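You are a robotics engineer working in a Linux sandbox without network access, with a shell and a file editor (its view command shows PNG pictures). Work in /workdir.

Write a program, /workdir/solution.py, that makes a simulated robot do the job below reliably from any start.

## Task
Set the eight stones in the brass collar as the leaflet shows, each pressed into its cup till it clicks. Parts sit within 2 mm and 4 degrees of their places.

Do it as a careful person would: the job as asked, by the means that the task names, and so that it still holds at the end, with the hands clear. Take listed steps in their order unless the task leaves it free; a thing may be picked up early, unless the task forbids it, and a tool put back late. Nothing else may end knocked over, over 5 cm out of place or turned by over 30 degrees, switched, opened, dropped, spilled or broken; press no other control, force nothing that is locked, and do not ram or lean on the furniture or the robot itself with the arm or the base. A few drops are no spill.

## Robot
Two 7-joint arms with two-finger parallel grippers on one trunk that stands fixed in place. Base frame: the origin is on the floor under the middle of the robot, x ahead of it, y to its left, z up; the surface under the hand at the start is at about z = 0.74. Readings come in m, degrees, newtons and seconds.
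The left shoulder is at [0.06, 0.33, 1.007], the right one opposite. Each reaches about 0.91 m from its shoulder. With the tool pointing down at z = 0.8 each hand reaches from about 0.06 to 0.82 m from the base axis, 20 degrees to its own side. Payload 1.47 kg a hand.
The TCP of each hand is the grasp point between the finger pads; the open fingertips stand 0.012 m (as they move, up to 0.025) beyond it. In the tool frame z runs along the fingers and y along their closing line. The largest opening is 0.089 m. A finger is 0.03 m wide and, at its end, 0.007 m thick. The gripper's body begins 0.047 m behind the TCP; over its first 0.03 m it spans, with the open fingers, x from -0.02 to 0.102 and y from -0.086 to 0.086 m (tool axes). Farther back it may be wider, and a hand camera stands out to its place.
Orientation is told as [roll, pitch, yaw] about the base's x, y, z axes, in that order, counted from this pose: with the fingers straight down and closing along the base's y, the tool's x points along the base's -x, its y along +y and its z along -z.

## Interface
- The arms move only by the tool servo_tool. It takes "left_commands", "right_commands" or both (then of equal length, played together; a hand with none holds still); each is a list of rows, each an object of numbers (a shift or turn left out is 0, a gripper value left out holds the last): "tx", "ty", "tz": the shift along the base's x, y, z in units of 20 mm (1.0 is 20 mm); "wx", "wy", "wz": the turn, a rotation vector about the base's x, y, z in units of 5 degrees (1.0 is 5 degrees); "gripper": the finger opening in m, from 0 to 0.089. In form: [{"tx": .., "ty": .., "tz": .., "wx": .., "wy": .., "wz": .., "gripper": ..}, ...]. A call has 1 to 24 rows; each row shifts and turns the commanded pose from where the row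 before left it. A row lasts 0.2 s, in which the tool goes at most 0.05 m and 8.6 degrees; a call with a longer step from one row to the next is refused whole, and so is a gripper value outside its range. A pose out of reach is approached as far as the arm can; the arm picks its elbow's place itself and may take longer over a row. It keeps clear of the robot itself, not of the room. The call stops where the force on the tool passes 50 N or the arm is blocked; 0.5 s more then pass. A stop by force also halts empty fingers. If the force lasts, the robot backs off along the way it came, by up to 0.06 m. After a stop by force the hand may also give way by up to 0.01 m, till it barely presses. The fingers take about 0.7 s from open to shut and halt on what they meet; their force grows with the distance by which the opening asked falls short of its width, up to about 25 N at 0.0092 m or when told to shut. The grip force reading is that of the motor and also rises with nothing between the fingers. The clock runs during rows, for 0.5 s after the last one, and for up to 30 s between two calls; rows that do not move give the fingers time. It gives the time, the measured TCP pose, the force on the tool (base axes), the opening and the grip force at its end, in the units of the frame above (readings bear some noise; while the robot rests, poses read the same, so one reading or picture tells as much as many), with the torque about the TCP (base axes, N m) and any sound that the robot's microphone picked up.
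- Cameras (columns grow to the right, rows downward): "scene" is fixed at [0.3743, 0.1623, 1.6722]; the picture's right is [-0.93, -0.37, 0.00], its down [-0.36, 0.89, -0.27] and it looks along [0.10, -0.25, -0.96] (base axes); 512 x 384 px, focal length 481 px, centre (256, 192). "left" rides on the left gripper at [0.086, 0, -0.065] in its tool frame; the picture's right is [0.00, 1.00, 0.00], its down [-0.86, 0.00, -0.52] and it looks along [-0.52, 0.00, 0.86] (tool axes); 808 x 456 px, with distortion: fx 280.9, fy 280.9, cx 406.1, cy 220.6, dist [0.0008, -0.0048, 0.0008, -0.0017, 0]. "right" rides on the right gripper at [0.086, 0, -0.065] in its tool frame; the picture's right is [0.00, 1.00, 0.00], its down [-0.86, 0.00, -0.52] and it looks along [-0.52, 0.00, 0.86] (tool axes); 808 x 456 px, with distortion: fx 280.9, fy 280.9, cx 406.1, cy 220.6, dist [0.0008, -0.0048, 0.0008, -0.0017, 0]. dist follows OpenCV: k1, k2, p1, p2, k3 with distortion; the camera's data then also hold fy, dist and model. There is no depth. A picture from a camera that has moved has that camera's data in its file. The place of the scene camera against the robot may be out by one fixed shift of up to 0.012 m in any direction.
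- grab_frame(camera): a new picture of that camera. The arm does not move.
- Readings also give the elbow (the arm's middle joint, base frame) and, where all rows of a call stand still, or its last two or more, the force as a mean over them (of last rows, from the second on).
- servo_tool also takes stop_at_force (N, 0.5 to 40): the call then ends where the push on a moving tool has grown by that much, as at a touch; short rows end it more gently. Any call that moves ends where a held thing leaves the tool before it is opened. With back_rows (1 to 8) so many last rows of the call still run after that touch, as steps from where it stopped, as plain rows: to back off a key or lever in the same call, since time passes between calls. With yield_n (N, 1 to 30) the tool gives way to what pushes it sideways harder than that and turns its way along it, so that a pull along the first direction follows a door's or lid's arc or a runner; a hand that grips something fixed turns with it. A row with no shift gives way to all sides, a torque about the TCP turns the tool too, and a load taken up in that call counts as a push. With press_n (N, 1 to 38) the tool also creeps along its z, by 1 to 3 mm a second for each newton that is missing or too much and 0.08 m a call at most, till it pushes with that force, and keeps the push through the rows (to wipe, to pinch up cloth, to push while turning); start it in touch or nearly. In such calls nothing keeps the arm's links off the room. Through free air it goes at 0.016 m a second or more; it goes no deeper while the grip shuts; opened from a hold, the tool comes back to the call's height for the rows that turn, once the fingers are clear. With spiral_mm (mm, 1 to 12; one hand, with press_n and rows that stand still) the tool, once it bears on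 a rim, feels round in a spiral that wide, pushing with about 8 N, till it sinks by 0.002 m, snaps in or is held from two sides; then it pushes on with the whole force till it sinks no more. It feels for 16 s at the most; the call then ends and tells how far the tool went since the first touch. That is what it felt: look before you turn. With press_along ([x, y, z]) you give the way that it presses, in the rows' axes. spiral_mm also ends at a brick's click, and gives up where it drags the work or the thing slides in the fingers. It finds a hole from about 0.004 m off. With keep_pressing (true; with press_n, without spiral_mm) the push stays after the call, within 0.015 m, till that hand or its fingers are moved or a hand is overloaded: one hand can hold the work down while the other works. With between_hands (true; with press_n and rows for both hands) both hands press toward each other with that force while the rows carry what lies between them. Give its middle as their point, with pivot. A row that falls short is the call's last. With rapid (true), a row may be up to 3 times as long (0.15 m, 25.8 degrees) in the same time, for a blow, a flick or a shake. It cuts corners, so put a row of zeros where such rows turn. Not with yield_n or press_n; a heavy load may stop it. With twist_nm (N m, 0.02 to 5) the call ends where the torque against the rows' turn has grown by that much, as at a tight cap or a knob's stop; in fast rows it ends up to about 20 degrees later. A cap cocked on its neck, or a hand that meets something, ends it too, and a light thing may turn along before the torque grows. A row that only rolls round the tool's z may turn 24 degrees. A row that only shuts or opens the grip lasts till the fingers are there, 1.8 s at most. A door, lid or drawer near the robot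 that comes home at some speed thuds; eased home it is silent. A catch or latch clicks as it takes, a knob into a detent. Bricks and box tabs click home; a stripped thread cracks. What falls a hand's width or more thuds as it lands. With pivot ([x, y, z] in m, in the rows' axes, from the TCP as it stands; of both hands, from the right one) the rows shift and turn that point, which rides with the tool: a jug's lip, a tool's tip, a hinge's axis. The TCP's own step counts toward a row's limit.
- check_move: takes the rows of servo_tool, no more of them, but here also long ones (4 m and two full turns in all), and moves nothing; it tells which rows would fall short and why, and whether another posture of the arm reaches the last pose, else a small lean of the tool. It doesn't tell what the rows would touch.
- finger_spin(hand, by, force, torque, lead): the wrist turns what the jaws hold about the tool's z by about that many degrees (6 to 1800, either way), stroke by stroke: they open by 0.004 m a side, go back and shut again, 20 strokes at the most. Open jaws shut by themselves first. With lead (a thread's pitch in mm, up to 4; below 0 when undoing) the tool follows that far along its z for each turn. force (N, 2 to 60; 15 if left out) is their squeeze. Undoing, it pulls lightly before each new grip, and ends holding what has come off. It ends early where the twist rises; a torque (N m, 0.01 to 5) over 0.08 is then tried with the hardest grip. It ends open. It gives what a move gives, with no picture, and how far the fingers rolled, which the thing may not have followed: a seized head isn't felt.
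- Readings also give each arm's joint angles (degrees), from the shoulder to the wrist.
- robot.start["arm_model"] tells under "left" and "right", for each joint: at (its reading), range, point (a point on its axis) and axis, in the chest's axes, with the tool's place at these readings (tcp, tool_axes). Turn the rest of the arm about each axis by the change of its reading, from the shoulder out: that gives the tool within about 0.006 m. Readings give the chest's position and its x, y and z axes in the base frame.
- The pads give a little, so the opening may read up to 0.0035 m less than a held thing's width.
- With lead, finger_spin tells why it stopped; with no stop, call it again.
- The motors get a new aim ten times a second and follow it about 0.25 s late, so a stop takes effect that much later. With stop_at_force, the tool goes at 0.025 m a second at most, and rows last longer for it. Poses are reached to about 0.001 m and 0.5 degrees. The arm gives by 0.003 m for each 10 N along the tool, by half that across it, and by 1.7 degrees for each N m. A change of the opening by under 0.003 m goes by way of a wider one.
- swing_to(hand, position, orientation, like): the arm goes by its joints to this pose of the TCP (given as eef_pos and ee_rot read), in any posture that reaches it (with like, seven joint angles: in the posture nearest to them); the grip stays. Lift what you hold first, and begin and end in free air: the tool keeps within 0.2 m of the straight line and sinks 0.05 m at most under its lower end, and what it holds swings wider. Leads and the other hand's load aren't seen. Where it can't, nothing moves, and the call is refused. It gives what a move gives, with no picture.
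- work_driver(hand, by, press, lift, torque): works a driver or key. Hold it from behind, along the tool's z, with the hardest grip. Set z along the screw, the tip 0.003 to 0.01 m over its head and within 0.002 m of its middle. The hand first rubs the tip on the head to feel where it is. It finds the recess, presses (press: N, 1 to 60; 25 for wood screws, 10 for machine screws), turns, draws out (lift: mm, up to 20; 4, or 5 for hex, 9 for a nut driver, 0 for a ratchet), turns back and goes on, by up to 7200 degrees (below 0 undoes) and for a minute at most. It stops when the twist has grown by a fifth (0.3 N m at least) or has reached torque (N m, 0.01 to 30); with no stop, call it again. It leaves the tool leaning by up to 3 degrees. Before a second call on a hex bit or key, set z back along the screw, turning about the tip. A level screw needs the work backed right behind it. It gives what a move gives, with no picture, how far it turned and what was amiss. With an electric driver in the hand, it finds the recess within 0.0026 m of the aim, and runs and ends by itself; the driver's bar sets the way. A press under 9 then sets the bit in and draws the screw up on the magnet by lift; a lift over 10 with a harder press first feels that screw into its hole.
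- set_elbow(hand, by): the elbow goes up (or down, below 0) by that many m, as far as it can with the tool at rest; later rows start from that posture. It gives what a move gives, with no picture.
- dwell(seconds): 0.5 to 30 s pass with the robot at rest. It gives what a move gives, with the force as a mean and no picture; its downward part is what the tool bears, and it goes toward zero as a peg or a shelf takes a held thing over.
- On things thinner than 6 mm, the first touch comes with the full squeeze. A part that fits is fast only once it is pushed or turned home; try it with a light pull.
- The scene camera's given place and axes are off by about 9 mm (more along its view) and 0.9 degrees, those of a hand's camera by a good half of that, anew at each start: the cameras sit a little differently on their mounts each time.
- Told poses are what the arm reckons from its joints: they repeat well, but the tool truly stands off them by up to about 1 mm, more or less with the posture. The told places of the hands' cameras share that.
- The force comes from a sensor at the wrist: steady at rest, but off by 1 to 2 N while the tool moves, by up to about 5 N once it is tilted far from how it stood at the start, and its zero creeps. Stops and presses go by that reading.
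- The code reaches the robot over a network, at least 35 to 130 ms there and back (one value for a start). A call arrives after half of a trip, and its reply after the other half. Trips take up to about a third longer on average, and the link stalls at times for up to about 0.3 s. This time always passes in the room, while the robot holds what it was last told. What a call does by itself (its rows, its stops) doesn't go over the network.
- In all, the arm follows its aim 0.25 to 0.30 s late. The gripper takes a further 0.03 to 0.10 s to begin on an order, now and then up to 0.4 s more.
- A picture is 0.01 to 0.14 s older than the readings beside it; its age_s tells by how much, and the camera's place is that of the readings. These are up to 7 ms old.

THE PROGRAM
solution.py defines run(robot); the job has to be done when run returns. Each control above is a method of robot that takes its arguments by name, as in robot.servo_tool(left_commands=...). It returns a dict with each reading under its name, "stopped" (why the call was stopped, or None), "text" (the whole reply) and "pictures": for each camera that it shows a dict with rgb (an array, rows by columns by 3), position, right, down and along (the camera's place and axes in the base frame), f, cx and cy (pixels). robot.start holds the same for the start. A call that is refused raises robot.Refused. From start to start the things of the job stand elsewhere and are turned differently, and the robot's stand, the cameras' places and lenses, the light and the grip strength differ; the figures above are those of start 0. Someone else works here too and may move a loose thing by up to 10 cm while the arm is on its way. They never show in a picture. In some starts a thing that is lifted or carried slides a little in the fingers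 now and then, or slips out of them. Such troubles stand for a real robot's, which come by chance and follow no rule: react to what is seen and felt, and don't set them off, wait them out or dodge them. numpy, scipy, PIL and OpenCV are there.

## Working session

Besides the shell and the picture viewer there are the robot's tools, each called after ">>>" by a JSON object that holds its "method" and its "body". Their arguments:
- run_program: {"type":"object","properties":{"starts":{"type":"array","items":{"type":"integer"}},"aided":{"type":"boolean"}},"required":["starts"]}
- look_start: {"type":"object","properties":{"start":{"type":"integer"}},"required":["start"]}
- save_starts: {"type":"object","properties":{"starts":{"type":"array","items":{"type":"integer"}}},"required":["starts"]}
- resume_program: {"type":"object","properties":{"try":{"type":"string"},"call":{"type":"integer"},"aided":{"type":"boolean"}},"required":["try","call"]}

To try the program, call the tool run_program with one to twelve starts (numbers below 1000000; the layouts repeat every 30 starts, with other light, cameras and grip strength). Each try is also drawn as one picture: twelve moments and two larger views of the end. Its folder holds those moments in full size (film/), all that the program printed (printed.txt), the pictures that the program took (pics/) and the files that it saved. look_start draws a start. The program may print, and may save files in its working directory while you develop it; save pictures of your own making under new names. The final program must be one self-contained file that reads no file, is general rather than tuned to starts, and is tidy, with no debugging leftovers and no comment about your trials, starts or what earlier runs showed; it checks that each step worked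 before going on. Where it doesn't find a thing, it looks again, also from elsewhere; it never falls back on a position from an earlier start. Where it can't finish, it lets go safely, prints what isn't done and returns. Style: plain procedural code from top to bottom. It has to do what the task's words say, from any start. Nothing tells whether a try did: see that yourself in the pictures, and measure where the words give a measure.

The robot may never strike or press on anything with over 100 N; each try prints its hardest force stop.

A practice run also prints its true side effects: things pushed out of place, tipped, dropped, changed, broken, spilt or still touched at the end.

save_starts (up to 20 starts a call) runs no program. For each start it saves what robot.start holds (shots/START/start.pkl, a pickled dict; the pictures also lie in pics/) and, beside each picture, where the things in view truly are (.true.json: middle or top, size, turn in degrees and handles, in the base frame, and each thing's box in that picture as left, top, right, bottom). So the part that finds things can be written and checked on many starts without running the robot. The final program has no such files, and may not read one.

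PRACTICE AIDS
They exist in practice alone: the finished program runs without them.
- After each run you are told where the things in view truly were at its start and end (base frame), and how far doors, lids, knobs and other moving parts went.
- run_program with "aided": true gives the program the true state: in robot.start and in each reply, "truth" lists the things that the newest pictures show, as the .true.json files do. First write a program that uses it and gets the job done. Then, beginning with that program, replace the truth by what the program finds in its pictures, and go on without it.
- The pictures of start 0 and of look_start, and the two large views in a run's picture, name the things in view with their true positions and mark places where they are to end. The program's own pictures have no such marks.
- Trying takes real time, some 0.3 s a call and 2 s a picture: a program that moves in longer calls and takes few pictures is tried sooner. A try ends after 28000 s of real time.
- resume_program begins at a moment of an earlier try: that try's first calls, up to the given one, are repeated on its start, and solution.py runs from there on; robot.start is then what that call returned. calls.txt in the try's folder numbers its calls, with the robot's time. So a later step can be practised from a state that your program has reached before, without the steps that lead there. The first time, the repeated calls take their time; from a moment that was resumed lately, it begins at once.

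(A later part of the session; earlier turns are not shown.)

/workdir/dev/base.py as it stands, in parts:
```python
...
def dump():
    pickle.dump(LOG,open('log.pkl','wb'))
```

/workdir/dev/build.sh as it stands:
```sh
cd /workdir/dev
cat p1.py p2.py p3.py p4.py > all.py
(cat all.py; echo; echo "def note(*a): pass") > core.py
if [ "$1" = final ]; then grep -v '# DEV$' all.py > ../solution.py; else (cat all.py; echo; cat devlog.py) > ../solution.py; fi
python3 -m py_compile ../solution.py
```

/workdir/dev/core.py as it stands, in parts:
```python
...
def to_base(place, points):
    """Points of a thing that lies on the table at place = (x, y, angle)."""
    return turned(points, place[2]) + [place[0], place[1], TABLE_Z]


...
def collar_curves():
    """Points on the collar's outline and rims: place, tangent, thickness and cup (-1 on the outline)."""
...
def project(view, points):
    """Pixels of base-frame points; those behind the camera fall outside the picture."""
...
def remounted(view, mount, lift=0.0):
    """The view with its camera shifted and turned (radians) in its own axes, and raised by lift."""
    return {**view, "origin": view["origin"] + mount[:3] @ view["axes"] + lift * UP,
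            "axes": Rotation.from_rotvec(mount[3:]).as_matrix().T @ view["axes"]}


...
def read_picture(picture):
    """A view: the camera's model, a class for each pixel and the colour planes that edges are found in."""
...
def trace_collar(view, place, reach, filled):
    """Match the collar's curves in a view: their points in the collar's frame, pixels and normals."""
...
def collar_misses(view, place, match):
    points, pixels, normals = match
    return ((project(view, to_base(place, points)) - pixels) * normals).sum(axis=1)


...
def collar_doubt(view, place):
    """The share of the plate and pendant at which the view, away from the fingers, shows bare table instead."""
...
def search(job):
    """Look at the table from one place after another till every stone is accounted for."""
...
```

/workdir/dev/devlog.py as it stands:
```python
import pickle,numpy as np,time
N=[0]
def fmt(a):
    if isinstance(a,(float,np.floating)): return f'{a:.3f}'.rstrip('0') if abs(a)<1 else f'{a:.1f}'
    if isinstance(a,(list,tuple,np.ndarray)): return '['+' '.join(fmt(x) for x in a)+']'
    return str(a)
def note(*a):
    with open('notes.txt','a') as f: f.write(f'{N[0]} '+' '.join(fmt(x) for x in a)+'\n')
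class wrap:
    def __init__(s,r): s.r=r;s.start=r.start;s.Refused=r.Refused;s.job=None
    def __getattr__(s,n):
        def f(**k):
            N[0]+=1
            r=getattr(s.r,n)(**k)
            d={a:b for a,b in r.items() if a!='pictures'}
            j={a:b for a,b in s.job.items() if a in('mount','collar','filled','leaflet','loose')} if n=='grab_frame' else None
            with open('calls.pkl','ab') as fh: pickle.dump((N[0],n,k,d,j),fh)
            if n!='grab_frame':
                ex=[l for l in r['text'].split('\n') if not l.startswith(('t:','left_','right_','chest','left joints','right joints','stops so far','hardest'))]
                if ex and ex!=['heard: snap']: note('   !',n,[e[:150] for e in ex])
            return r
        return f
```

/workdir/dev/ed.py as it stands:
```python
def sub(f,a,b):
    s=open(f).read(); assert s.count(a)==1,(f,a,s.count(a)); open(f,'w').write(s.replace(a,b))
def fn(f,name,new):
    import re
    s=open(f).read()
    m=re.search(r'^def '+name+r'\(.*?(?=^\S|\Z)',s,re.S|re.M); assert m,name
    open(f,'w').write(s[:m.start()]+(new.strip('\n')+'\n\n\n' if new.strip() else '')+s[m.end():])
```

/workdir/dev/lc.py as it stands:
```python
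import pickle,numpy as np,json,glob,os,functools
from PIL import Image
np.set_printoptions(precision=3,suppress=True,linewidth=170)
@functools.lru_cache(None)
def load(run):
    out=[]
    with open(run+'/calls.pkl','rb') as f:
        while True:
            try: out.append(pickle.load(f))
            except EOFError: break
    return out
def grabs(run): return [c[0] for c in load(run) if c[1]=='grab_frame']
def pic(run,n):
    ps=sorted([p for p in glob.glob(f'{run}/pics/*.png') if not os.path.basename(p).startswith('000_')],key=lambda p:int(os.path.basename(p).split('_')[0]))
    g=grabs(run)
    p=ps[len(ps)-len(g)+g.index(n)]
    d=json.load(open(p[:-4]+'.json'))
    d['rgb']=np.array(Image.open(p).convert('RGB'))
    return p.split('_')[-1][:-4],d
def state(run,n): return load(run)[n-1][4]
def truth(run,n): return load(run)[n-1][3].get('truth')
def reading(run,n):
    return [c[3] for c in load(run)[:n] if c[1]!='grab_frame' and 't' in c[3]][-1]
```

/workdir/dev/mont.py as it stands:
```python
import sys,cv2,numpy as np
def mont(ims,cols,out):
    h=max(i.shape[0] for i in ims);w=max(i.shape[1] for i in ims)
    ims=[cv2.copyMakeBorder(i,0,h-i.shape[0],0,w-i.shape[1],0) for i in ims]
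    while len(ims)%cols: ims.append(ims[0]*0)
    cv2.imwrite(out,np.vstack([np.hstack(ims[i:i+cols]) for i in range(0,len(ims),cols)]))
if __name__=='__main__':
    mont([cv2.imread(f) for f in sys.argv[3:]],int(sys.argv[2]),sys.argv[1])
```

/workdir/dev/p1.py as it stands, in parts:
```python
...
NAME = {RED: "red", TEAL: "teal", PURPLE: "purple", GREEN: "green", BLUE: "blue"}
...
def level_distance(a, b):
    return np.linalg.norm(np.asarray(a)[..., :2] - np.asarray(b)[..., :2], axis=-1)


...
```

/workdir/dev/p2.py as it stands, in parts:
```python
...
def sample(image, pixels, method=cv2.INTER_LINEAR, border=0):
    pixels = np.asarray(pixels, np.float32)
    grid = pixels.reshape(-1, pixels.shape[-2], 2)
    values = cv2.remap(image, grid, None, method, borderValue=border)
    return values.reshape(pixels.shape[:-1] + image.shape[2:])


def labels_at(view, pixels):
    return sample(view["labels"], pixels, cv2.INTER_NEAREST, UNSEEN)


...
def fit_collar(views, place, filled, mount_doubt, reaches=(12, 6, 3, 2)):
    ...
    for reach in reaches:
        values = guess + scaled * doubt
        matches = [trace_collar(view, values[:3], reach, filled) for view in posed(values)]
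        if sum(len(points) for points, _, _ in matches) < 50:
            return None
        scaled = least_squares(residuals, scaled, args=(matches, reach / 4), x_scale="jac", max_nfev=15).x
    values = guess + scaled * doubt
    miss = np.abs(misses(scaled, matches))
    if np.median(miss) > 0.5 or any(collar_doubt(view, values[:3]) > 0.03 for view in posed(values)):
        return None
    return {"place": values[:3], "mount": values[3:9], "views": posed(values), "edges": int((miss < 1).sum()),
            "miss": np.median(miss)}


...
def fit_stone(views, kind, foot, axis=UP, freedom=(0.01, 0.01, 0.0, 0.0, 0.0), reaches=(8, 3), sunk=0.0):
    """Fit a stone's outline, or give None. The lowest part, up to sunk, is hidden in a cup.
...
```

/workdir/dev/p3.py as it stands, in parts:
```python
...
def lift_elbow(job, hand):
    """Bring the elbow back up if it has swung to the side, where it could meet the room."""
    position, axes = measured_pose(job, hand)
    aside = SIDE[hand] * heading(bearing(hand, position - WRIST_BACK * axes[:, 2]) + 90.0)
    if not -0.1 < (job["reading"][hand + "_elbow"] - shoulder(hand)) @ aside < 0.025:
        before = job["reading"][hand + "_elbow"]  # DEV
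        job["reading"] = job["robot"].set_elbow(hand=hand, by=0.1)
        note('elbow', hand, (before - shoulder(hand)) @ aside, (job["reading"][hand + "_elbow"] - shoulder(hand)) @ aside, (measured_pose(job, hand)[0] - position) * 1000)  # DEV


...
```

```bash
cd /workdir; cut -c1-175 runs/007_start0/notes.txt | head -75
```

```text
5 leaflet [0.726 -0.044 -4.0] 0.741
6    ! set_elbow [right hand out of reach, approached as far as the arm can: row 1]
6 elbow right 0.101 0.039 [-0.3 0.3 0.4]
14 cal left 3 [435.5 -85.9 49.4] [-2.6 3.9 -7.7 -2.7 1.0 1.3] 909 0.261 [0.082 0.216 0.223]
19    ! set_elbow [left hand out of reach, approached as far as the arm can: row 1]
19 elbow left 0.027 0.027 [0. 0. -0.3]
26 cal right 3 [437.4 -84.1 49.2] [1.7 1.6 -9.3 9.6 3.1 1.8] 955 0.245 [0.071 0.144 0.133]
26 leaflet [0.729 -0.051 -8.0] 0.914
26 loose [[red [656.6 -179.8]] [teal [641.5 -10.1]] [teal [479.5 -247.5]] [purple [579.7 257.3]] [purple [424.6 -214.9]] [green [594.7 161.0]] [green [352.3 153.1]] [blue [662
26 PLAN red right 0 [0. 0. 0.005 0.] 0.686 [0.657 -0.18 0.77 -24.9 0.] [0.494 -0.019 0.772 -33.3 0.]
31 stone [[[656.9 -179.3 740.0] 0.141 1.0] [[656.8 -179.4 740.0] 0.152 1.0]]
31 PLAN red right 0 [0. 0. 0.005 0.] 0.691 [0.657 -0.179 0.77 -24.8 0.] [0.494 -0.019 0.772 -33.3 0.]
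34 low [[0.145 -0.207 0.] 0.328 0.875]
38 held 0.026 [[0.464 -0.901 30.6] [0.107 -1.1 0.] 0.555 0.675]
42 collar [436.9 -84.3 49.1] [0. 0.071 -0.121 -0.522 -0.112 -0.068] 239 0.251
42 inhand [[0.035 -0.072 0.] 0.492 0.675] to cup [-0.111 1.1 29.2]
44 collar [437.2 -84.5 49.1] [0. 0.071 -0.121 -1.8 -0.079 -0.052] 216 0.311
44 inhand [[0.176 -0.134 0.001] 0.487 0.55] to cup [-0.07 0.312 7.4]
49 press 0.003 snap [0.492 -0.237 0.769] [-1.8 -1.7 7.2]
53 collar [437.5 -84.6 49.1] [0.001 0.121 -0.206 -0.572 0.281 0.161] 270 0.244
53 seated [[0 0.526 0.725]]
53 PLAN teal right 1 [0. 0. 0.005 0.] 0.089 [0.641 -0.009 0.77 -40.1 0.] [0.466 -0.003 0.772 -30.2 0.]
57 stone [[[640.3 -10.6 740.0] 0.171 1.0] [[639.6 -10.3 740.0] 0.242 1.0]]
57 PLAN teal right 1 [0. 0. 0.005 0.] 0.089 [0.64 -0.01 0.77 -40.1 0.] [0.466 -0.003 0.772 -30.2 0.]
60 low [[-0.236 -0.225 0.] 0.268 0.975]
63 held 0.022 [[0.618 -0.768 30.0] [-0.049 -0.691 0.] 0.409 0.625]
67 collar [437.3 -85.0 49.1] [0.002 0.166 -0.281 -0.648 -1.1 -0.684] 199 0.246
67 inhand [[0.122 0.052 0.] 0.303 0.75] to cup [-0.763 0.765 28.7]
69 collar [437.6 -85.1 49.1] [0. 0.042 -0.07 -2.2 -1.3 -0.754] 156 0.248
69 inhand [[0.171 0.136 0.] 0.418 0.725] to cup [0.05 -0.323 6.6]
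74 press 0.003 snap [0.206 0.253 0.094] [-2.5 -2.7 6.0]
78 collar [437.4 -84.5 49.0] [0.002 0.17 -0.287 -0.854 -0.801 -0.481] 191 0.234
78 seated [[1 0.401 0.575]]
78 PLAN teal right 2 [0. 0. 0.005 0.] 0.114 [0.479 -0.245 0.77 -57.5 0.] [0.514 -0.045 0.772 -51.8 0.]
83 stone [[[479.5 -247.7 740.0] 0.325 0.95] [[479.8 -248.4 740.0] 0.185 1.0]]
83 PLAN teal right 2 [0. 0. 0.005 0.] 0.115 [0.48 -0.248 0.77 -58.0 0.] [0.514 -0.045 0.772 -51.8 0.]
86 low [[0.021 -0.449 0.] 0.255 0.95]
89 held 0.022 [[0.147 -0.686 30.5] [0.049 -0.306 0.] 0.452 0.7]
93 collar [437.7 -84.3 49.1] [0. 0.112 -0.188 -1.1 -0.301 -0.181] 223 0.246
93 inhand [[0.05 -0.085 -0.] 0.417 0.5] to cup [0.09 -0.098 29.2]
95 collar [437.6 -84.5 49.1] [0. 0.03 -0.051 -2.2 -1.2 -0.721] 208 0.296
95 inhand [[0.025 -0.149 -0.] 0.55 0.425] to cup [-0.305 -0.363 7.1]
100 press 0.003 snap [-0.309 -0.027 0.116] [-3.8 -2.6 8.4]
104 collar [437.4 -84.2 49.1] [0.001 0.191 -0.322 -1.4 0.283 0.162] 256 0.237
104 seated [[2 0.367 0.525]]
104 PLAN purple right 4 [0. 0. 0.005 0.] 0.187 [0.424 -0.216 0.77 -54.7 0.] [0.522 -0.071 0.772 -69.8 0.]
107    ! set_elbow [right hand out of reach, approached as far as the arm can: row 1]
107 elbow right 0.043 0.042 [0.3 0.3 0.1]
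109    ! set_elbow [right hand out of reach, approached as far as the arm can: row 1]
109 elbow right 0.042 0.042 [-0.1 0. 0.]
111 stone [[[425.3 -216.2 740.0] 0.161 1.0] [[424.3 -216.0 740.0] 0.17 0.95]]
111 PLAN purple right 4 [0. 0. 0.005 0.] 0.187 [0.424 -0.216 0.77 -54.6 0.] [0.522 -0.071 0.772 -69.8 0.]
114 low [[-0.149 -0.3 0.] 0.288 0.85]
117 held 0.018 [[-0.645 -1.2 30.0] [-0.022 -1.0 0.] 0.566 0.5]
121 collar [437.6 -84.3 49.1] [-0.001 -0.073 0.124 -2.7 -1.6 -0.98] 224 0.247
121 inhand [[-0.234 -0.223 0.] 0.728 0.35] to cup [0.236 1.5 27.3]
123 collar NOT FOUND
123 FAILED insert
127    ! servo_tool [stopped in row 10 (right hand): the force on the tool changed by as much as was asked; the commanded pose now lies on the row's line, as far along as ]
133 collar [438.1 -84.8 49.2] [-0.006 -0.364 0.614 0.737 -2.5 -1.5] 111 0.265
133 PLAN purple right 4 [0. 0. 0.005 0.] 0.186 [0.425 -0.216 0.77 -54.6 0.] [0.523 -0.072 0.772 -69.9 0.]
135    ! set_elbow [right hand out of reach, approached as far as the arm can: row 1]
135 elbow right 0.043 0.043 [0.3 0.3 0.2]
137    ! set_elbow [right hand out of reach, approached as far as the arm can: row 1]
137 elbow right 0.043 0.043 [0. 0. 0.]
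139 stone [[[425.3 -216.7 740.0] 0.152 1.0] [[424.4 -216.3 740.0] 0.202 0.925]]
139 PLAN purple right 4 [0. 0. 0.005 0.] 0.186 [0.424 -0.216 0.77 -54.7 0.] [0.523 -0.072 0.772 -69.9 0.]
142 low [[0.102 -0.147 0.] 0.213 0.9]
145 held 0.018 [[0.012 -0.936 31.3] [0.073 -0.66 0.] 0.57 0.45]
149 collar [437.8 -84.7 49.1] [-0.001 -0.061 0.103 -2.7 -1.5 -0.912] 224 0.252
149 inhand [[0.092 -0.02 0.] 0.608 0.35] to cup [0.679 0.48 27.1]
151 collar [437.6 -85.0 49.1] [-0.001 -0.052 0.087 -4.9 -1.2 -0.728] 173 0.276
151 inhand [[0.056 -0.252 -0.] 0.805 0.225] to cup [-0.138 0.336 6.5]
156 press 0.003 snap [-0.267 -0.277 -0.027] [-2.8 -2.3 6.2]
160 collar [438.2 -84.8 49.2] [-0. -0.01 0.018 -2.9 -0.395 -0.259] 230 0.241
```

View /workdir/runs/007_start0/film.png

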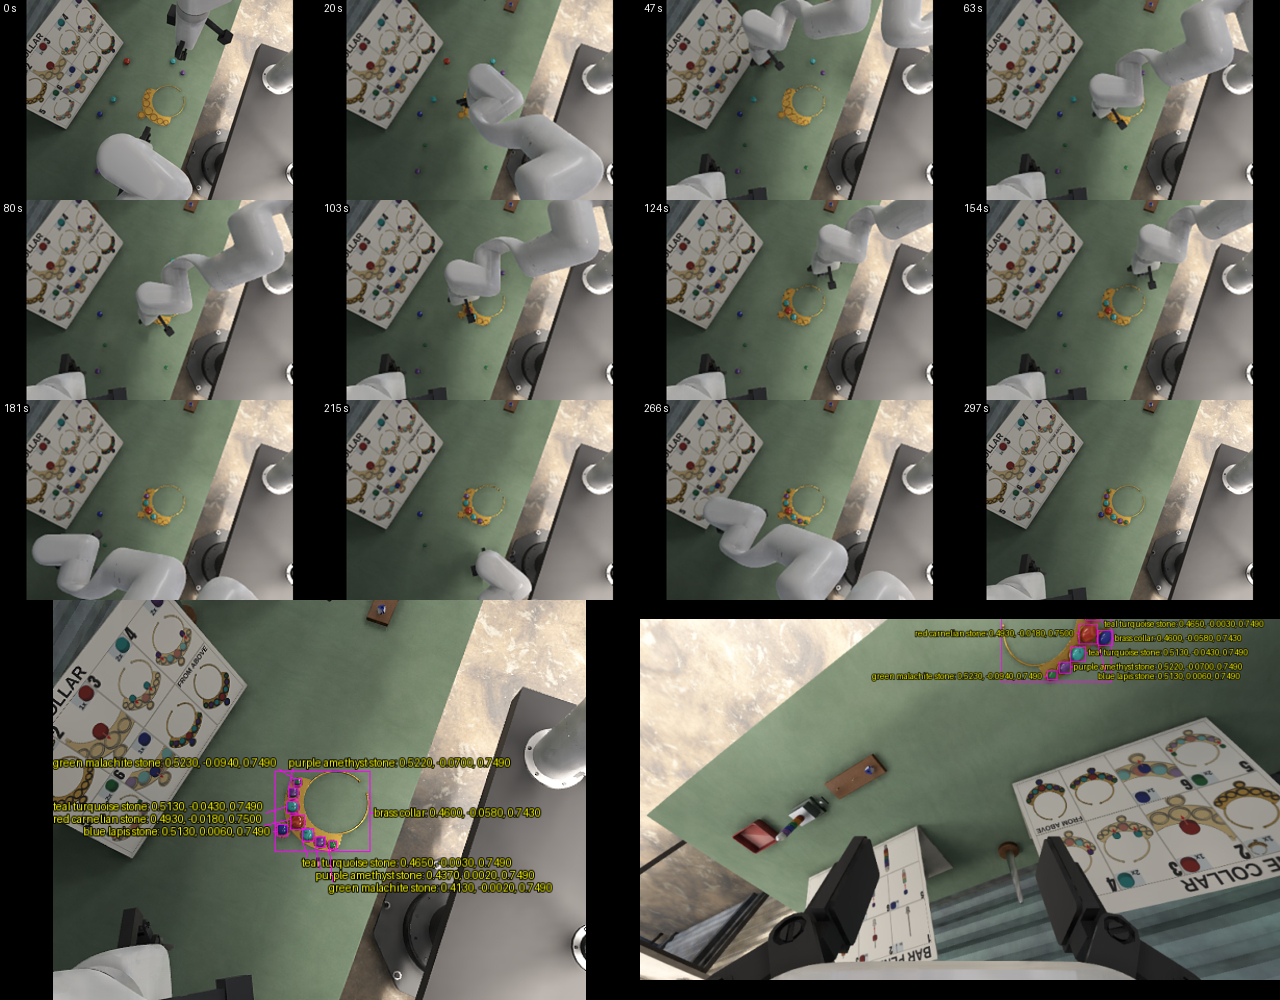

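```bash
cd /workdir/dev; cat > t8.py <<'E'
from lc import *
import core as K, cv2,sys
from mont import mont
R=glob.glob(f'../runs/{int(sys.argv[1]):03d}_*')[0]
PAL=np.array([[0,0,0],[90,130,90],[255,255,255],[220,170,30],[255,0,0],[0,220,220],[170,0,220],[0,200,0],[0,0,255],[99,99,99]],np.uint8)
ims=[]
for n in map(int,sys.argv[2:]):
    h,d=pic(R,n); j=state(R,n)
    v=K.remounted(K.read_picture(d),j['mount'][h])
    im=d['rgb'][...,::-1].copy()
    if j['collar'] is not None:
        m=K.trace_collar(v,j['collar'],3,j['filled'])
        print(n,'doubt',K.collar_doubt(v,j['collar']),len(m[0]),np.median(np.abs(K.collar_misses(v,j['collar'],m))) if len(m[0]) else None)
        for p in K.project(v,K.to_base(j['collar'],K.collar_curves()[0])): cv2.circle(im,tuple(np.round(p).astype(int).tolist()),0,(255,0,0),-1)
        for p in m[1]: cv2.circle(im,tuple(np.round(p).astype(int).tolist()),1,(0,0,255),-1)
    ims+=[im,PAL[v['labels']][...,::-1]]
mont(ims,2,'a.png')
E
python3 t8.py 7 123; python3 -c "
from lc import *
C=load('../runs/007_start0')
print(max((c[3]['left_elbow'][1],c[0]) for c in C if 't' in c[3]))
"; grep -E "FAILED|NOT|GONE|SEARCH|seated|press" ../runs/007_start0/notes.txt | tail -12 | cut -c1-170
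```

```text
123 doubt 0.02197802197802198 198 0.4999999999999938
(0.3591, 1)
123 FAILED insert
156 press 0.003 snap [-0.267 -0.277 -0.027] [-2.8 -2.3 6.2]
160 seated [[4 0.394 0.65]]
186 press 0.003 snap [0.463 0.62 -0.814] [-1.8 1.4 6.4]
190 seated [[3 0.243 1.0]]
216 press 0.003 snap [-0.536 -0.195 0.121] [-2.5 1.8 7.2]
220 seated [[5 0.613 0.575]]
243 press 0.003 snap [0.784 -0.242 0.459] [-1.3 0.3 6.2]
247 seated [[6 0.302 0.6]]
269 press 0.003 snap [-0.044 -0.005 0.418] [-3.2 1.3 8.4]
273 seated [[7 0.144 0.825]]
275 seated [[0 0.902 0.875] [1 0.432 0.775] [2 0.387 0.575] [4 0.493 1.0] [3 0.448 0.95] [5 0.622 0.55] [6 0.655 0.525] [7 0.138 0.85]]
```

View /workdir/dev/a.png

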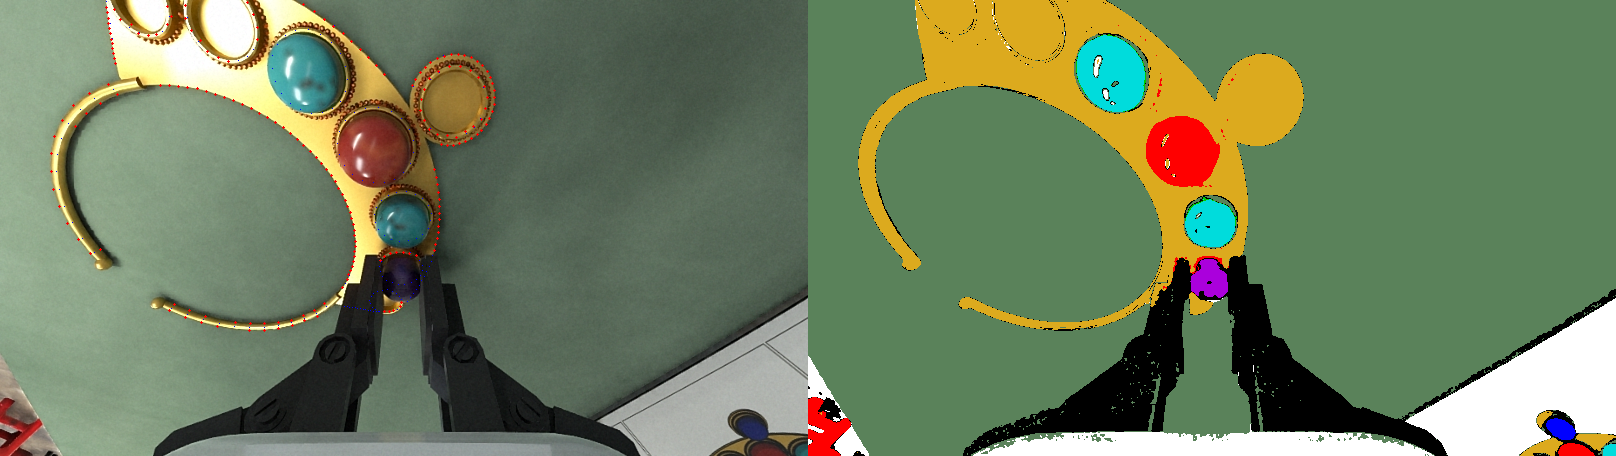

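```bash
cd /workdir/dev; rm -f a.png; python3 - <<'E'
from ed import *
sub('p2.py','values[:3]) > 0.03 for','values[:3]) > 0.1 for')
sub('p3.py','@ aside < 0.025','@ aside < 0.05')
sub('devlog.py',"if n!='grab_frame':","if n not in('grab_frame','set_elbow'):")
E
sh build.sh; cat > rep.py <<'E'
from lc import *
import sys,re,core as K
from collections import Counter
for i in range(int(sys.argv[1]),int(sys.argv[2])+1):
    g=glob.glob(f'../runs/{i:03d}_*')
    if not g: continue
    R=g[0];C=load(R);L=open(R+'/notes.txt').read().split('\n')
    ev=[]
    for l in L:
        for k in('NOT FOUND','FAILED insert','FAILED pick','CAL FAILED','GONE','SEARCH','PRESSED','left the tool','leant','blocked','out of reach','inhand None','held 0','low None','seated [None','RIGHT','ASKEW'):
            if k in l and not(k=='held 0' and 'None' not in l): ev.append(l.split()[0]+':'+k)
        if ' press ' in l and 'snap' not in l: ev.append(l.split()[0]+':nosnap')
        if ' stone [' in l and 'None' in l: ev.append(l.split()[0]+':stoneNone')
    e=max((c[3]['left_elbow'][1],c[0]) for c in C if 't' in c[3])
    heard=Counter(c[3]['heard'] for c in C if c[3].get('heard'))
    print(R[8:],len(C),'elbow',e,dict(heard),'| '+'; '.join(ev[:26]))
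E
```

```text
(no output)
```

>>> {"method": "run_program", "body": {"starts": [7,23,17,1], "aided": true}}

```text
start 7: the program ran to its end; ended at 502 s after 430 calls; force stops 0; side effects: none; picture: runs/008_start7/film.png
truly, at the start (base frame, m): brass collar middle [0.612, -0.065, 0.743], turned 178.0 degrees; red carnelian stone middle [0.72, -0.329, 0.748], turned 132.0 degrees; teal turquoise stone middle [0.414, 0.058, 0.747], turned -133.0 degrees; teal turquoise stone middle [0.433, -0.166, 0.747], turned -131.0 degrees; purple amethyst stone middle [0.52, -0.315, 0.747], turned 149.0 degrees; purple amethyst stone middle [0.404, 0.112, 0.747], turned 10.0 degrees; green malachite stone middle [0.65, 0.093, 0.746], turned 147.0 degrees; green malachite stone middle [0.487, -0.157, 0.746], turned 155.0 degrees; blue lapis stone middle [0.477, 0.053, 0.747], turned -140.0 degrees; leaflet middle [0.878, 0.003, 0.873], turned -82.0 degrees; chipped bead middle [0.55, -0.62, 0.758], turned -90.0 degrees
truly, at the end (base frame, m): brass collar middle [0.611, -0.065, 0.743], turned 178.0 degrees; red carnelian stone middle [0.613, -0.014, 0.75], turned 159.0 degrees; teal turquoise stone middle [0.414, 0.058, 0.747], turned -133.0 degrees; teal turquoise stone middle [0.41, -0.189, 0.747], turned -128.0 degrees; purple amethyst stone middle [0.52, -0.315, 0.747], turned 149.0 degrees; purple amethyst stone middle [0.404, 0.112, 0.747], turned 10.0 degrees; green malachite stone middle [0.65, 0.093, 0.746], turned 147.0 degrees; green malachite stone middle [0.487, -0.157, 0.746], turned 155.0 degrees; blue lapis stone middle [0.477, 0.053, 0.747], turned -140.0 degrees
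Stones not set: teal, teal, purple, purple, green, green, blue

start 23: the program ran to its end; ended at 718 s after 576 calls; force stops 0; side effects: none; picture: runs/008_start23/film.png
truly, at the start (base frame, m): brass collar middle [0.662, 0.092, 0.743], turned 180.0 degrees; red carnelian stone middle [0.562, -0.157, 0.748], turned 154.0 degrees; teal turquoise stone middle [0.614, -0.147, 0.747], turned 43.0 degrees; teal turquoise stone middle [0.765, -0.331, 0.747], turned 102.0 degrees; purple amethyst stone middle [0.676, -0.163, 0.747], turned -32.0 degrees; purple amethyst stone middle [0.814, 0.168, 0.747], turned 178.0 degrees; green malachite stone middle [0.479, 0.047, 0.746], turned -101.0 degrees; green malachite stone middle [0.68, -0.334, 0.746], turned 32.0 degrees; blue lapis stone middle [0.566, 0.232, 0.747], turned -136.0 degrees
truly, at the end (base frame, m): brass collar middle [0.663, 0.09, 0.743], turned 180.0 degrees; red carnelian stone middle [0.663, 0.142, 0.75], turned 127.0 degrees; teal turquoise stone middle [0.632, 0.136, 0.749], turned 33.0 degrees; teal turquoise stone middle [0.596, -0.026, 0.747], turned 100.0 degrees; purple amethyst stone middle [0.676, -0.163, 0.747], turned -32.0 degrees; purple amethyst stone middle [0.814, 0.168, 0.747], turned 178.0 degrees; green malachite stone middle [0.479, 0.047, 0.746], turned -101.0 degrees; green malachite stone middle [0.68, -0.334, 0.746], turned 32.0 degrees; blue lapis stone middle [0.566, 0.232, 0.747], turned -136.0 degrees
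Stones not set: teal, purple, purple, green, green, blue

start 17: the program ran to its end; ended at 612 s after 512 calls; force stops 0; side effects: none; picture: runs/008_start17/film.png
truly, at the start (base frame, m): brass collar middle [0.651, -0.003, 0.743], turned 77.0 degrees; red carnelian stone middle [0.612, -0.205, 0.748], turned -47.0 degrees; teal turquoise stone middle [0.572, -0.139, 0.747], turned 136.0 degrees; teal turquoise stone middle [0.696, -0.28, 0.747], turned 121.0 degrees; purple amethyst stone middle [0.545, -0.26, 0.747], turned -5.0 degrees; purple amethyst stone middle [0.592, 0.147, 0.747], turned -60.0 degrees; green malachite stone middle [0.689, 0.127, 0.746], turned -148.0 degrees; green malachite stone middle [0.811, 0.064, 0.746], turned -37.0 degrees; blue lapis stone middle [0.602, 0.225, 0.747], turned 5.0 degrees
truly, at the end (base frame, m): brass collar middle [0.654, -0.002, 0.743], turned 78.0 degrees; red carnelian stone middle [0.705, -0.012, 0.75], turned -132.0 degrees; teal turquoise stone middle [0.705, 0.02, 0.749], turned 63.0 degrees; teal turquoise stone middle [0.692, -0.042, 0.749], turned 85.0 degrees; purple amethyst stone middle [0.673, -0.063, 0.749], turned -74.0 degrees; purple amethyst stone middle [0.57, 0.156, 0.747], turned -64.0 degrees; green malachite stone middle [0.689, 0.127, 0.746], turned -148.0 degrees; green malachite stone middle [0.811, 0.064, 0.746], turned -37.0 degrees; blue lapis stone middle [0.602, 0.225, 0.747], turned 5.0 degrees
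Stones not set: purple, green, green, blue

start 1: the program ran to its end; ended at 265 s after 229 calls; force stops 0; side effects: none; picture: runs/008_start1/film.png
truly, at the start (base frame, m): brass collar middle [0.618, 0.08, 0.743], turned 87.0 degrees; red carnelian stone middle [0.731, -0.061, 0.748], turned 89.0 degrees; teal turquoise stone middle [0.78, 0.223, 0.747], turned 3.0 degrees; teal turquoise stone middle [0.527, -0.106, 0.747], turned 24.0 degrees; purple amethyst stone middle [0.731, -0.291, 0.747], turned -18.0 degrees; purple amethyst stone middle [0.538, 0.239, 0.747], turned -13.0 degrees; green malachite stone middle [0.463, 0.11, 0.746], turned -167.0 degrees; green malachite stone middle [0.532, -0.151, 0.746], turned 154.0 degrees; blue lapis stone middle [0.647, 0.239, 0.747], turned -115.0 degrees
truly, at the end (base frame, m): brass collar middle [0.618, 0.08, 0.743], turned 87.0 degrees; red carnelian stone middle [0.569, -0.031, 0.753], turned -23.0 degrees; teal turquoise stone middle [0.78, 0.223, 0.747], turned 3.0 degrees; teal turquoise stone middle [0.527, -0.106, 0.747], turned 24.0 degrees; purple amethyst stone middle [0.731, -0.291, 0.747], turned -18.0 degrees; purple amethyst stone middle [0.538, 0.239, 0.747], turned -13.0 degrees; green malachite stone middle [0.463, 0.11, 0.746], turned -167.0 degrees; green malachite stone middle [0.532, -0.151, 0.746], turned 154.0 degrees; blue lapis stone middle [0.647, 0.239, 0.747], turned -115.0 degrees
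Stones not set: red, teal, teal, purple, purple, green, green, blue
```

```bash
cd /workdir/dev; sed -i 's/^    g=glob.glob(f.*$/  for R in sorted(glob.glob(f"..\/runs\/{i:03d}_*")):/; /if not g: continue/d; s/R=g\[0\];//' rep.py; python3 rep.py 8 8; sed -i "s/R=glob.glob(f'..\/runs\/{int(sys.argv\[1\]):03d}_\*')\[0\]/R='..\/runs\/'+sys.argv[1]/" t8.py; for s in 7 23 17; do echo == $s; grep -B7 -m1 FAILED ../runs/008_start$s/notes.txt | cut -c1-170; done; echo == 1; head -32 ../runs/008_start1/notes.txt | cut -c1-170
```

```text
008_start1 229 elbow (0.355, 6) {} | 64:FAILED insert; 66:left the tool; 85:FAILED insert; 101:FAILED pick; 112:FAILED pick; 123:FAILED pick; 134:FAILED pick; 145:FAILED pick; 156:FAILED pick; 167:FAILED pick; 178:FAILED pick; 190:FAILED pick; 201:FAILED pick; 212:FAILED pick; 223:FAILED pick
008_start17 512 elbow (0.354, 8) {'snap': 4} | 131:inhand None; 131:FAILED insert; 141:NOT FOUND; 187:inhand None; 187:FAILED insert; 208:FAILED insert; 229:FAILED insert; 252:inhand None; 252:FAILED insert; 273:inhand None; 273:FAILED insert; 281:NOT FOUND; 294:FAILED insert; 316:FAILED insert; 337:inhand None; 337:FAILED insert; 359:inhand None; 359:FAILED insert; 367:NOT FOUND; 380:FAILED insert; 405:inhand None; 405:FAILED insert; 427:FAILED insert; 451:inhand None; 451:FAILED insert; 476:inhand None
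008_start23 576 elbow (0.374, 6) {'snap': 2} | 35:SEARCH; 36:NOT FOUND; 104:inhand None; 104:FAILED insert; 129:inhand None; 129:FAILED insert; 152:inhand None; 152:FAILED insert; 238:inhand None; 238:FAILED insert; 263:inhand None; 263:FAILED insert; 288:inhand None; 288:FAILED insert; 311:inhand None; 311:FAILED insert; 336:inhand None; 336:FAILED insert; 361:inhand None; 361:FAILED insert; 384:inhand None; 384:FAILED insert; 411:inhand None; 411:FAILED insert; 438:inhand None; 438:FAILED insert
008_start7 430 elbow (0.3621, 7) {'snap': 1} | 75:inhand None; 75:FAILED insert; 99:inhand None; 99:FAILED insert; 124:inhand None; 124:FAILED insert; 149:inhand None; 149:FAILED insert; 173:inhand None; 173:FAILED insert; 196:inhand None; 196:FAILED insert; 220:inhand None; 220:FAILED insert; 245:inhand None; 245:FAILED insert; 268:inhand None; 268:FAILED insert; 296:inhand None; 296:FAILED insert; 321:inhand None; 321:FAILED insert; 345:inhand None; 345:FAILED insert; 372:inhand None; 372:FAILED insert
== 7
55 PLAN teal right 2 [0. 0. 0.005 0.] 0.195 [0.429 -0.166 0.77 -45.1 0.] [0.643 -0.022 0.772 -20.2 0.]
61 stone [[[431.5 -167.0 740.0] 0.166 0.925] [[431.8 -167.3 740.0] 0.289 0.9]]
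61 PLAN teal right 2 [0. 0. 0.005 0.] 0.195 [0.432 -0.167 0.77 -45.4 0.] [0.643 -0.022 0.772 -20.2 0.]
65 low [[0.177 -0.752 0.] 0.26 0.975]
71 held 0.022 [[0.528 -1.7 30.7] [-0.043 -1.9 0.] 0.331 0.725]
75 collar [610.5 -101.9 88.2] [0.004 0.337 -0.551 -4.8 0.527 0.292] 231 0.23
75 inhand None to cup [-1.8 2.0 28.8]
75 FAILED insert
== 23
86 PLAN teal left 1 [0. 0. 0.005 0.] 0.53 [0.581 -0.059 0.77 32.3 0.] [0.63 0.138 0.772 20.4 0.]
94 stone [[[580.7 -57.7 740.0] 0.566 0.8] [[581.3 -58.0 740.0] 0.791 0.775]]
94 PLAN teal left 1 [0. 0. 0.005 0.] 0.23 [0.581 -0.058 0.77 32.3 0.] [0.63 0.138 0.772 20.4 0.]
97 low [[0.536 0.029 0.] 0.663 0.7]
100 held 0.022 [[0.249 0.933 30.7] [0.011 0.936 0.] 0.493 0.6]
104 collar [661.7 58.4 89.2] [0.005 0.327 -0.535 2.1 0.053 0.054] 173 0.268
104 inhand None to cup [-1.9 -0.207 29.5]
104 FAILED insert
== 17
120 low [[0.009 -0.079 0.] 0.592 0.725]
124 held 0.018 [[-0.285 -0.743 29.9] [-0.261 -0.317 0.] 0.8 0.55]
127 elbow right -0.105 -0.033 [-0.2 -0.3 0.8]
129 collar [618.8 6.2 347.5] [-0. -0.031 0.049 -1.1 -2.5 -1.6] 183 0.246
129 inhand [[0.561 0.775 -0.002] 0.655 0.275] to cup [0.637 2.5 27.8]
131 collar [619.0 6.4 347.5] [0. 0.008 -0.013 -0.431 -1.7 -1.0] 156 0.253
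131 inhand None to cup [0.188 0.614 7.4]
131 FAILED insert
== 1
4 leaflet [0.804 -0.051 5.3] 0.885
5 elbow right 0.1 0.034 [0.1 0.4 -0.3]
13 cal left 3 [584.5 82.8 356.6] [4.1 -3.0 -1.2 -6.8 2.8 -0.274] 852 0.273 [0.172 0.257 0.132]
24 cal right 3 [583.8 82.4 357.1] [-3.9 1.3 4.9 1.2 17.1 3.1] 864 0.266 [0.285 0.169 0.152]
24 leaflet [0.808 -0.044 4.0] 0.904
24 loose [[red [730.6 -59.8]] [teal [781.0 221.4]] [teal [527.0 -106.1]] [purple [731.5 -290.4]] [purple [538.1 238.1]] [green [532.4 -151.3]] [green [463.8 109.2]] [blue
24 PLAN red right None [12.0 0.005 0.002 0.5] 3.2 [0.73 -0.06 0.77 -11.1 12.0] [0.54 -0.04 0.77 -34.9 12.0]
29 stone [[[731.3 -60.8 740.0] 0.187 0.975] [[732.3 -61.3 740.0] 0.187 0.975]]
29 PLAN red right None [12.0 0.005 0.002 0.5] 3.3 [0.732 -0.061 0.77 -8.2 12.0] [0.54 -0.04 0.77 -34.9 12.0]
32 low [[0.728 -0.106 -0.155] 0.37 0.725]
37 held 0.025 [[6.4 -0.017 29.5] [-0.148 0.614 0.031] 0.303 0.6]
41    ! servo_tool [stopped in row 10 (right hand): the force on the tool changed by as much as was asked; the commanded pose now lies on the row's line, as far along as 
47 collar [583.1 82.6 357.2] [-0.001 -0.057 0.062 -1.2 0.981 0.887] 214 0.451
47 PLAN red left 0 [0. 0. 0.005 0.] 0.32 [0.54 -0.039 0.77 34.4 0.] [0.669 0.078 0.772 46.5 0.]
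54 stone [[[540.4 -38.5 740.0] 0.467 0.95] [[540.1 -38.5 740.0] 0.334 1.0]]
54 PLAN red left 0 [0. 0. 0.005 0.] 0.02 [0.54 -0.039 0.77 34.5 0.] [0.669 0.078 0.772 46.5 0.]
57 low [[-0.398 0.336 0.] 0.302 1.0]
60 held 0.025 [[-0.465 0.365 30.5] [-0.166 0.573 0.] 0.398 0.775]
64 collar [584.9 83.3 356.7] [-0.001 0.1 -0.162 -2.3 0.18 0.122] 230 0.269
64 inhand [[1.8 -0.784 -0.009] 0.742 0.475] to cup [-0.839 -1.7 28.2]
64 FAILED insert
66    ! servo_tool [stopped in row 1 (left hand): the held thing left the tool; the commanded pose is now the measured one]
69 collar [585.4 82.5 356.7] [-0. -0.089 0.143 -2.7 -0.834 -0.525] 270 0.274
69 PLAN red left 0 [0. 0. 0.005 0.] 0.035 [0.574 -0.025 0.77 46.3 0.] [0.671 0.078 0.772 46.6 0.]
74 stone [[[577.5 -28.6 740.0] 1.2 0.25] [[574.7 -23.6 740.0] 1.0 0.5]]
74 PLAN red left 0 [0. 0. 0.005 0.] 0.051 [0.575 -0.024 0.77 52.5 0.] [0.671 0.078 0.772 49.6 0.]
78 low [[-2.1 1.8 0.] 0.701 0.55]
82 held 0.027 [[-1.3 -0.314 30.1] [-0.623 -0.21 0.] 1.1 0.3]
85 collar [584.6 83.3 356.7] [-0.001 0.123 -0.201 -2.8 -0.012 0.001] 245 0.289
85 inhand [[-1.5 0.346 -0.003] 1.1 0.325] to cup [0.994 1.4 28.9]
85 FAILED insert
93 collar [585.4 83.1 356.9] [0. -0.004 0.006 -3.2 0.304 0.181] 251 0.266
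```

```bash
cd /workdir/dev; rm -f a.png; cat > crop.py <<'E'
from lc import *
import core as K, cv2,sys
from mont import mont
PAL=np.array([[0,0,0],[90,130,90],[255,255,255],[220,170,30],[255,0,0],[0,220,220],[170,0,220],[0,200,0],[0,0,255],[99,99,99]],np.uint8)
a,b=[],[]
for arg in sys.argv[1:]:
    r,n=arg.split(':')
    h,d=pic('../runs/'+r,int(n)); v=K.read_picture(d)
    c=lambda im: cv2.resize(im[225:335,350:460,::-1],None,fx=2.3,fy=2.3,interpolation=cv2.INTER_NEAREST)
    a.append(c(d['rgb'])); b.append(c(PAL[v['labels']]))
mont(a+b,len(a),'a.png')
E
python3 crop.py 008_start7:75 008_start23:104 008_start17:131 008_start17:129 008_start1:64 008_start1:78; python3 -c "
from lc import *
for n in (60,64,69): print([t for t in truth('../runs/008_start1',n) if 'red' in t['name']], reading('../runs/008_start1',n)['left_eef_pos'])
"
```

```text
[{'name': 'red carnelian stone', 'centre': [0.539, -0.039, 0.748], 'size': [0.026, 0.026, 0.015], 'yaw': 62.0, 'tilt': 0, 'foot_top_z': [0.74, 0.755]}] [0.5399, -0.038, 0.7705]
[{'name': 'red carnelian stone', 'centre': [0.668, 0.077, 0.776], 'size': [0.026, 0.026, 0.015], 'yaw': 75.0, 'tilt': 0, 'foot_top_z': [0.768, 0.784]}] [0.6681, 0.078, 0.8001]
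[{'name': 'red carnelian stone', 'centre': [0.571, -0.026, 0.753], 'size': [0.026, 0.026, 0.015], 'yaw': -23.0, 'tilt': 90, 'foot_top_z': [0.737, 0.77]}] [0.6022, 0.0188, 0.8556]
```

View /workdir/dev/a.png

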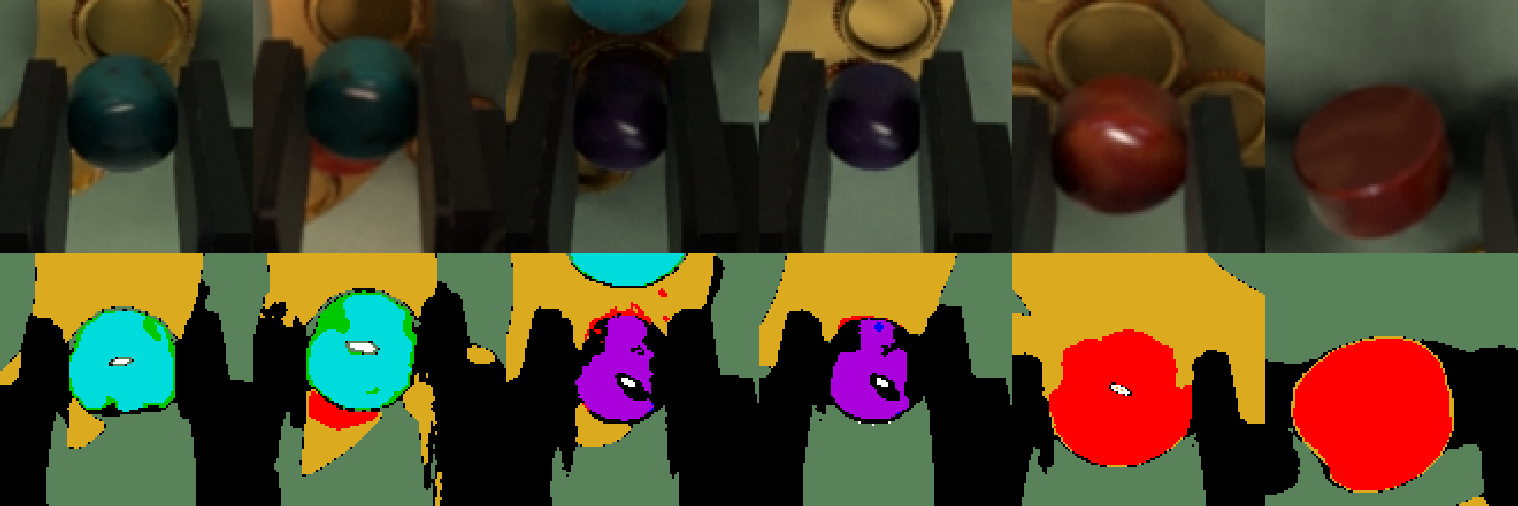

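```bash
cd /workdir/dev; rm -f a.png; cat > slides.py <<'E'
from lc import *
import sys,core as K
from scipy.spatial.transform import Rotation as Ro
for R in sorted(sum([glob.glob(f'../runs/{i:03d}_*') for i in range(int(sys.argv[1]),int(sys.argv[2])+1)],[])):
    L=open(R+'/notes.txt').read().split('\n');cnt=0;out=[]
    for l in L:
        w=l.split()
        if len(w)<3: continue
        if w[1]=='PLAN': kind,h=w[2],w[3]
        if w[1] in('held','inhand'):
            n=int(w[0]);r=reading(R,n);p=np.array(r[h+'_eef_pos']);A=Ro.from_euler('xyz',r[h+'_ee_rot'],degrees=True).as_matrix()@np.diag([-1,1,-1])
            if not truth(R,n): continue
            t=min([t for t in truth(R,n) if t['name'].startswith(kind)],key=lambda t:np.linalg.norm(t['centre']-p))
            o=(t['centre']-p)@A*1000
            if w[1]=='held': o0=o;cnt+=1
            elif np.abs(o-o0).max()>1.3 or t['tilt']>1: out.append(f'{n}:{kind}{np.round(o-o0,1)}t{t["tilt"]}')
    print(R[8:],cnt,' '.join(out))
E
python3 slides.py 6 8
```

```text
006_start0 33 553:green[-1.7  0.2  0.4]t0
007_start0 9 236:green[-0.4 -1.7  0.1]t0 238:green[-0.1 -1.8  0.1]t0
008_start1 3 64:red[-0.4 -0.3  1.6]t0 85:red[-0.4  0.1  0.7]t90
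008_start17 20 42:red[ 0.4 -1.4  0.4]t0 273:purple[1.5 0.4 0.5]t0
008_start23 21 263:teal[-0.7  1.3 -0.5]t0 384:teal[-1.7  0.5  0.4]t0
008_start7 16 
```

```bash
cd /workdir/dev; cat > ds.py <<'E'
from lc import *
import sys,core as K,re
from scipy.spatial.transform import Rotation as Ro
KIND={v:k for k,v in K.NAME.items()}
def items(runs):
  for R in runs:
    L=open(R+'/notes.txt').read().split('\n');g=0
    for l in L:
        w=l.split()
        if len(w)<3: continue
        if w[1]=='PLAN': kind,h=KIND[w[2]],w[3];grip=[float(x) for x in re.search(r'\[(.*?)\]',l).group(1).split()]
        if w[1] in('low','held','inhand'):
            n=int(w[0]);r=reading(R,n);p=np.array(r[h+'_eef_pos']);A=Ro.from_euler('xyz',r[h+'_ee_rot'],degrees=True).as_matrix()@np.diag([-1,1,-1])
            T=[t for t in truth(R,n) or [] if t['name'].startswith(K.NAME[kind])]
            s=np.sin(np.radians(grip[0]))
            foot=p+A@[grip[1],0,K.FINGER_END]-(grip[2]+.015*abs(s)-grip[1]*s)*K.UP
            if w[1]=='low' or (w[1]=='held' and '006' in R): g+=1
            if T:
                t=min(T,key=lambda t:np.linalg.norm(t['centre']-p))
                if t['tilt']>5 or K.level_distance(t['centre'],foot)>.005: continue
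            yield dict(R=R,n=n,what=w[1],kind=kind,h=h,g=g,foot=foot,A=A,mount=state(R,n)['mount'][h])
def view(it): return K.remounted(K.read_picture(pic(it['R'],it['n'])[1]),it['mount'])
E
cat > t9.py <<'E'
from ds import *
import cv2,collections
from scipy.ndimage import gaussian_filter1d
from scipy.optimize import least_squares
runs=sorted(glob.glob('../runs/00[678]_*'))
old=K.trace
def mk(plane,soft,lum,thr):
    def trace(view,pixels,normals,reach,inside,outside,is_rim=False):
        steps=np.arange(-reach-4.,reach+4.1,.25);lines=pixels[:,None]+normals[:,None]*steps[:,None]
        ins=np.isin(K.labels_at(view,lines-2*normals[:,None]),inside)|np.isin(K.labels_at(view,lines-3.5*normals[:,None]),inside)
        out=np.isin(K.labels_at(view,lines+2.5*normals[:,None]),outside)
        b=K.sample(view['bal'],lines)+1e-3
        b={'lin':b,'sqrt':np.sqrt(b),'log':np.log(b)}[plane]
        b=b-(1-lum)*b.mean(axis=2,keepdims=True)
        score=np.linalg.norm(gaussian_filter1d(b,2.5,axis=1,order=1),axis=2)
        peaks=(score>=np.roll(score,1,1))&(score>=np.roll(score,-1,1))
        score=score*peaks*(np.abs(steps)<=reach)*np.where(ins&out,1,soft*(reach<=3))
        return pixels+normals*steps[score.argmax(1),None],score.max(1)>thr
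    return trace
V={'old':old,'lin0':mk('lin',0,0,.001),'sqrt0':mk('sqrt',0,0,.001),'sqrt.3':mk('sqrt',0,.3,.001),'sqrt1':mk('sqrt',0,1,.001),'sqrt.3soft':mk('sqrt',.3,.3,.001),'sqrt1soft':mk('sqrt',.3,1,.001),'log.3soft':mk('log',.3,.3,.002)}
res=collections.defaultdict(list)
for it in items(runs):
    v=view(it);L=v['light'][...,None];v['bal']=np.ascontiguousarray(np.concatenate([v['chroma']+L,L],axis=2))
    for name,f in V.items():
        K.trace=f;s=K.fit_stone([v],it['kind'],it['foot'])
        res[name].append({**it,'o':None if s is None else (s['foot']-it['foot'])@it['A']*1000,'seen':s and s['seen'],'miss':s and s['miss']})
pickle.dump(dict(res),open('t9.pkl','wb'))
E
cat > t9b.py <<'E'
from lc import *
import collections
for name,r in pickle.load(open('t9.pkl','rb')).items():
    none=sum(x['o'] is None for x in r);r=[x for x in r if x['o'] is not None]
    H={(x['R'],x['g']):x['o'] for x in r if x['what']=='held'}
    d=np.array([x['o']-H[x['R'],x['g']] for x in r if x['what']=='inhand' and (x['R'],x['g']) in H])[:,:2]
    lo=np.array([x['o']-H[x['R'],x['g']] for x in r if x['what']=='low' and (x['R'],x['g']) in H])[:,0]
    Y=collections.defaultdict(list)
    for x in r:
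        if x['what']=='held': Y[x['R'],x['h']].append(x['o'][1])
    y=np.concatenate([np.array(v)-np.median(v) for v in Y.values()])
    print(f'{name:11}',none,len(r),'inhand mean',d.mean(0).round(2),'sd',d.std(0).round(2),'max',np.abs(d).max(0).round(2),'low',lo.mean().round(2),lo.std().round(2),'y',y.std().round(2),np.abs(y).max().round(2),'seen',[np.percentile([x['seen'] for x in r if x['what']==w],[0,50]).round(2).tolist() for w in('low','held','inhand')])
E
time python3 t9.py; python3 t9b.py
```

```text
old         38 220 inhand mean [-0.16  0.08] sd [0.52 0.48] max [1.85 1.  ] low 0.07 0.95 y 0.2 0.55 seen [[0.5, 0.82], [0.42, 0.62], [0.22, 0.42]]
lin0        13 245 inhand mean [-0.03  0.1 ] sd [0.54 0.45] max [2.01 1.48] low 0.03 0.95 y 0.19 0.49 seen [[0.68, 0.91], [0.52, 0.75], [0.3, 0.52]]
sqrt0       5 253 inhand mean [0.05 0.04] sd [0.51 0.54] max [1.83 1.35] low -0.03 0.92 y 0.21 0.7 seen [[0.65, 0.92], [0.45, 0.72], [0.25, 0.48]]
sqrt.3      8 250 inhand mean [-0.15 -0.05] sd [0.55 0.5 ] max [1.98 1.34] low -0.05 0.96 y 0.17 0.61 seen [[0.65, 0.92], [0.52, 0.85], [0.3, 0.6]]
sqrt1       11 247 inhand mean [-0.19 -0.06] sd [0.55 0.48] max [2.02 1.36] low -0.05 0.95 y 0.17 0.6 seen [[0.55, 0.88], [0.52, 0.82], [0.25, 0.57]]
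sqrt.3soft  4 254 inhand mean [-0.09 -0.15] sd [0.55 0.53] max [1.95 1.44] low -0.05 0.96 y 0.18 0.59 seen [[0.7, 0.98], [0.7, 0.9], [0.55, 0.9]]
sqrt1soft   7 251 inhand mean [-0.14 -0.13] sd [0.54 0.51] max [2.02 1.45] low -0.05 0.95 y 0.17 0.58 seen [[0.6, 0.91], [0.6, 0.85], [0.6, 0.88]]
log.3soft   0 258 inhand mean [ 0.04 -0.06] sd [0.57 0.49] max [1.9  1.45] low -0.13 0.95 y 0.2 0.57 seen [[0.48, 0.92], [0.57, 0.85], [0.3, 0.72]]
real	1m47.732s
user	1m41.973s
sys	0m0.977s
```

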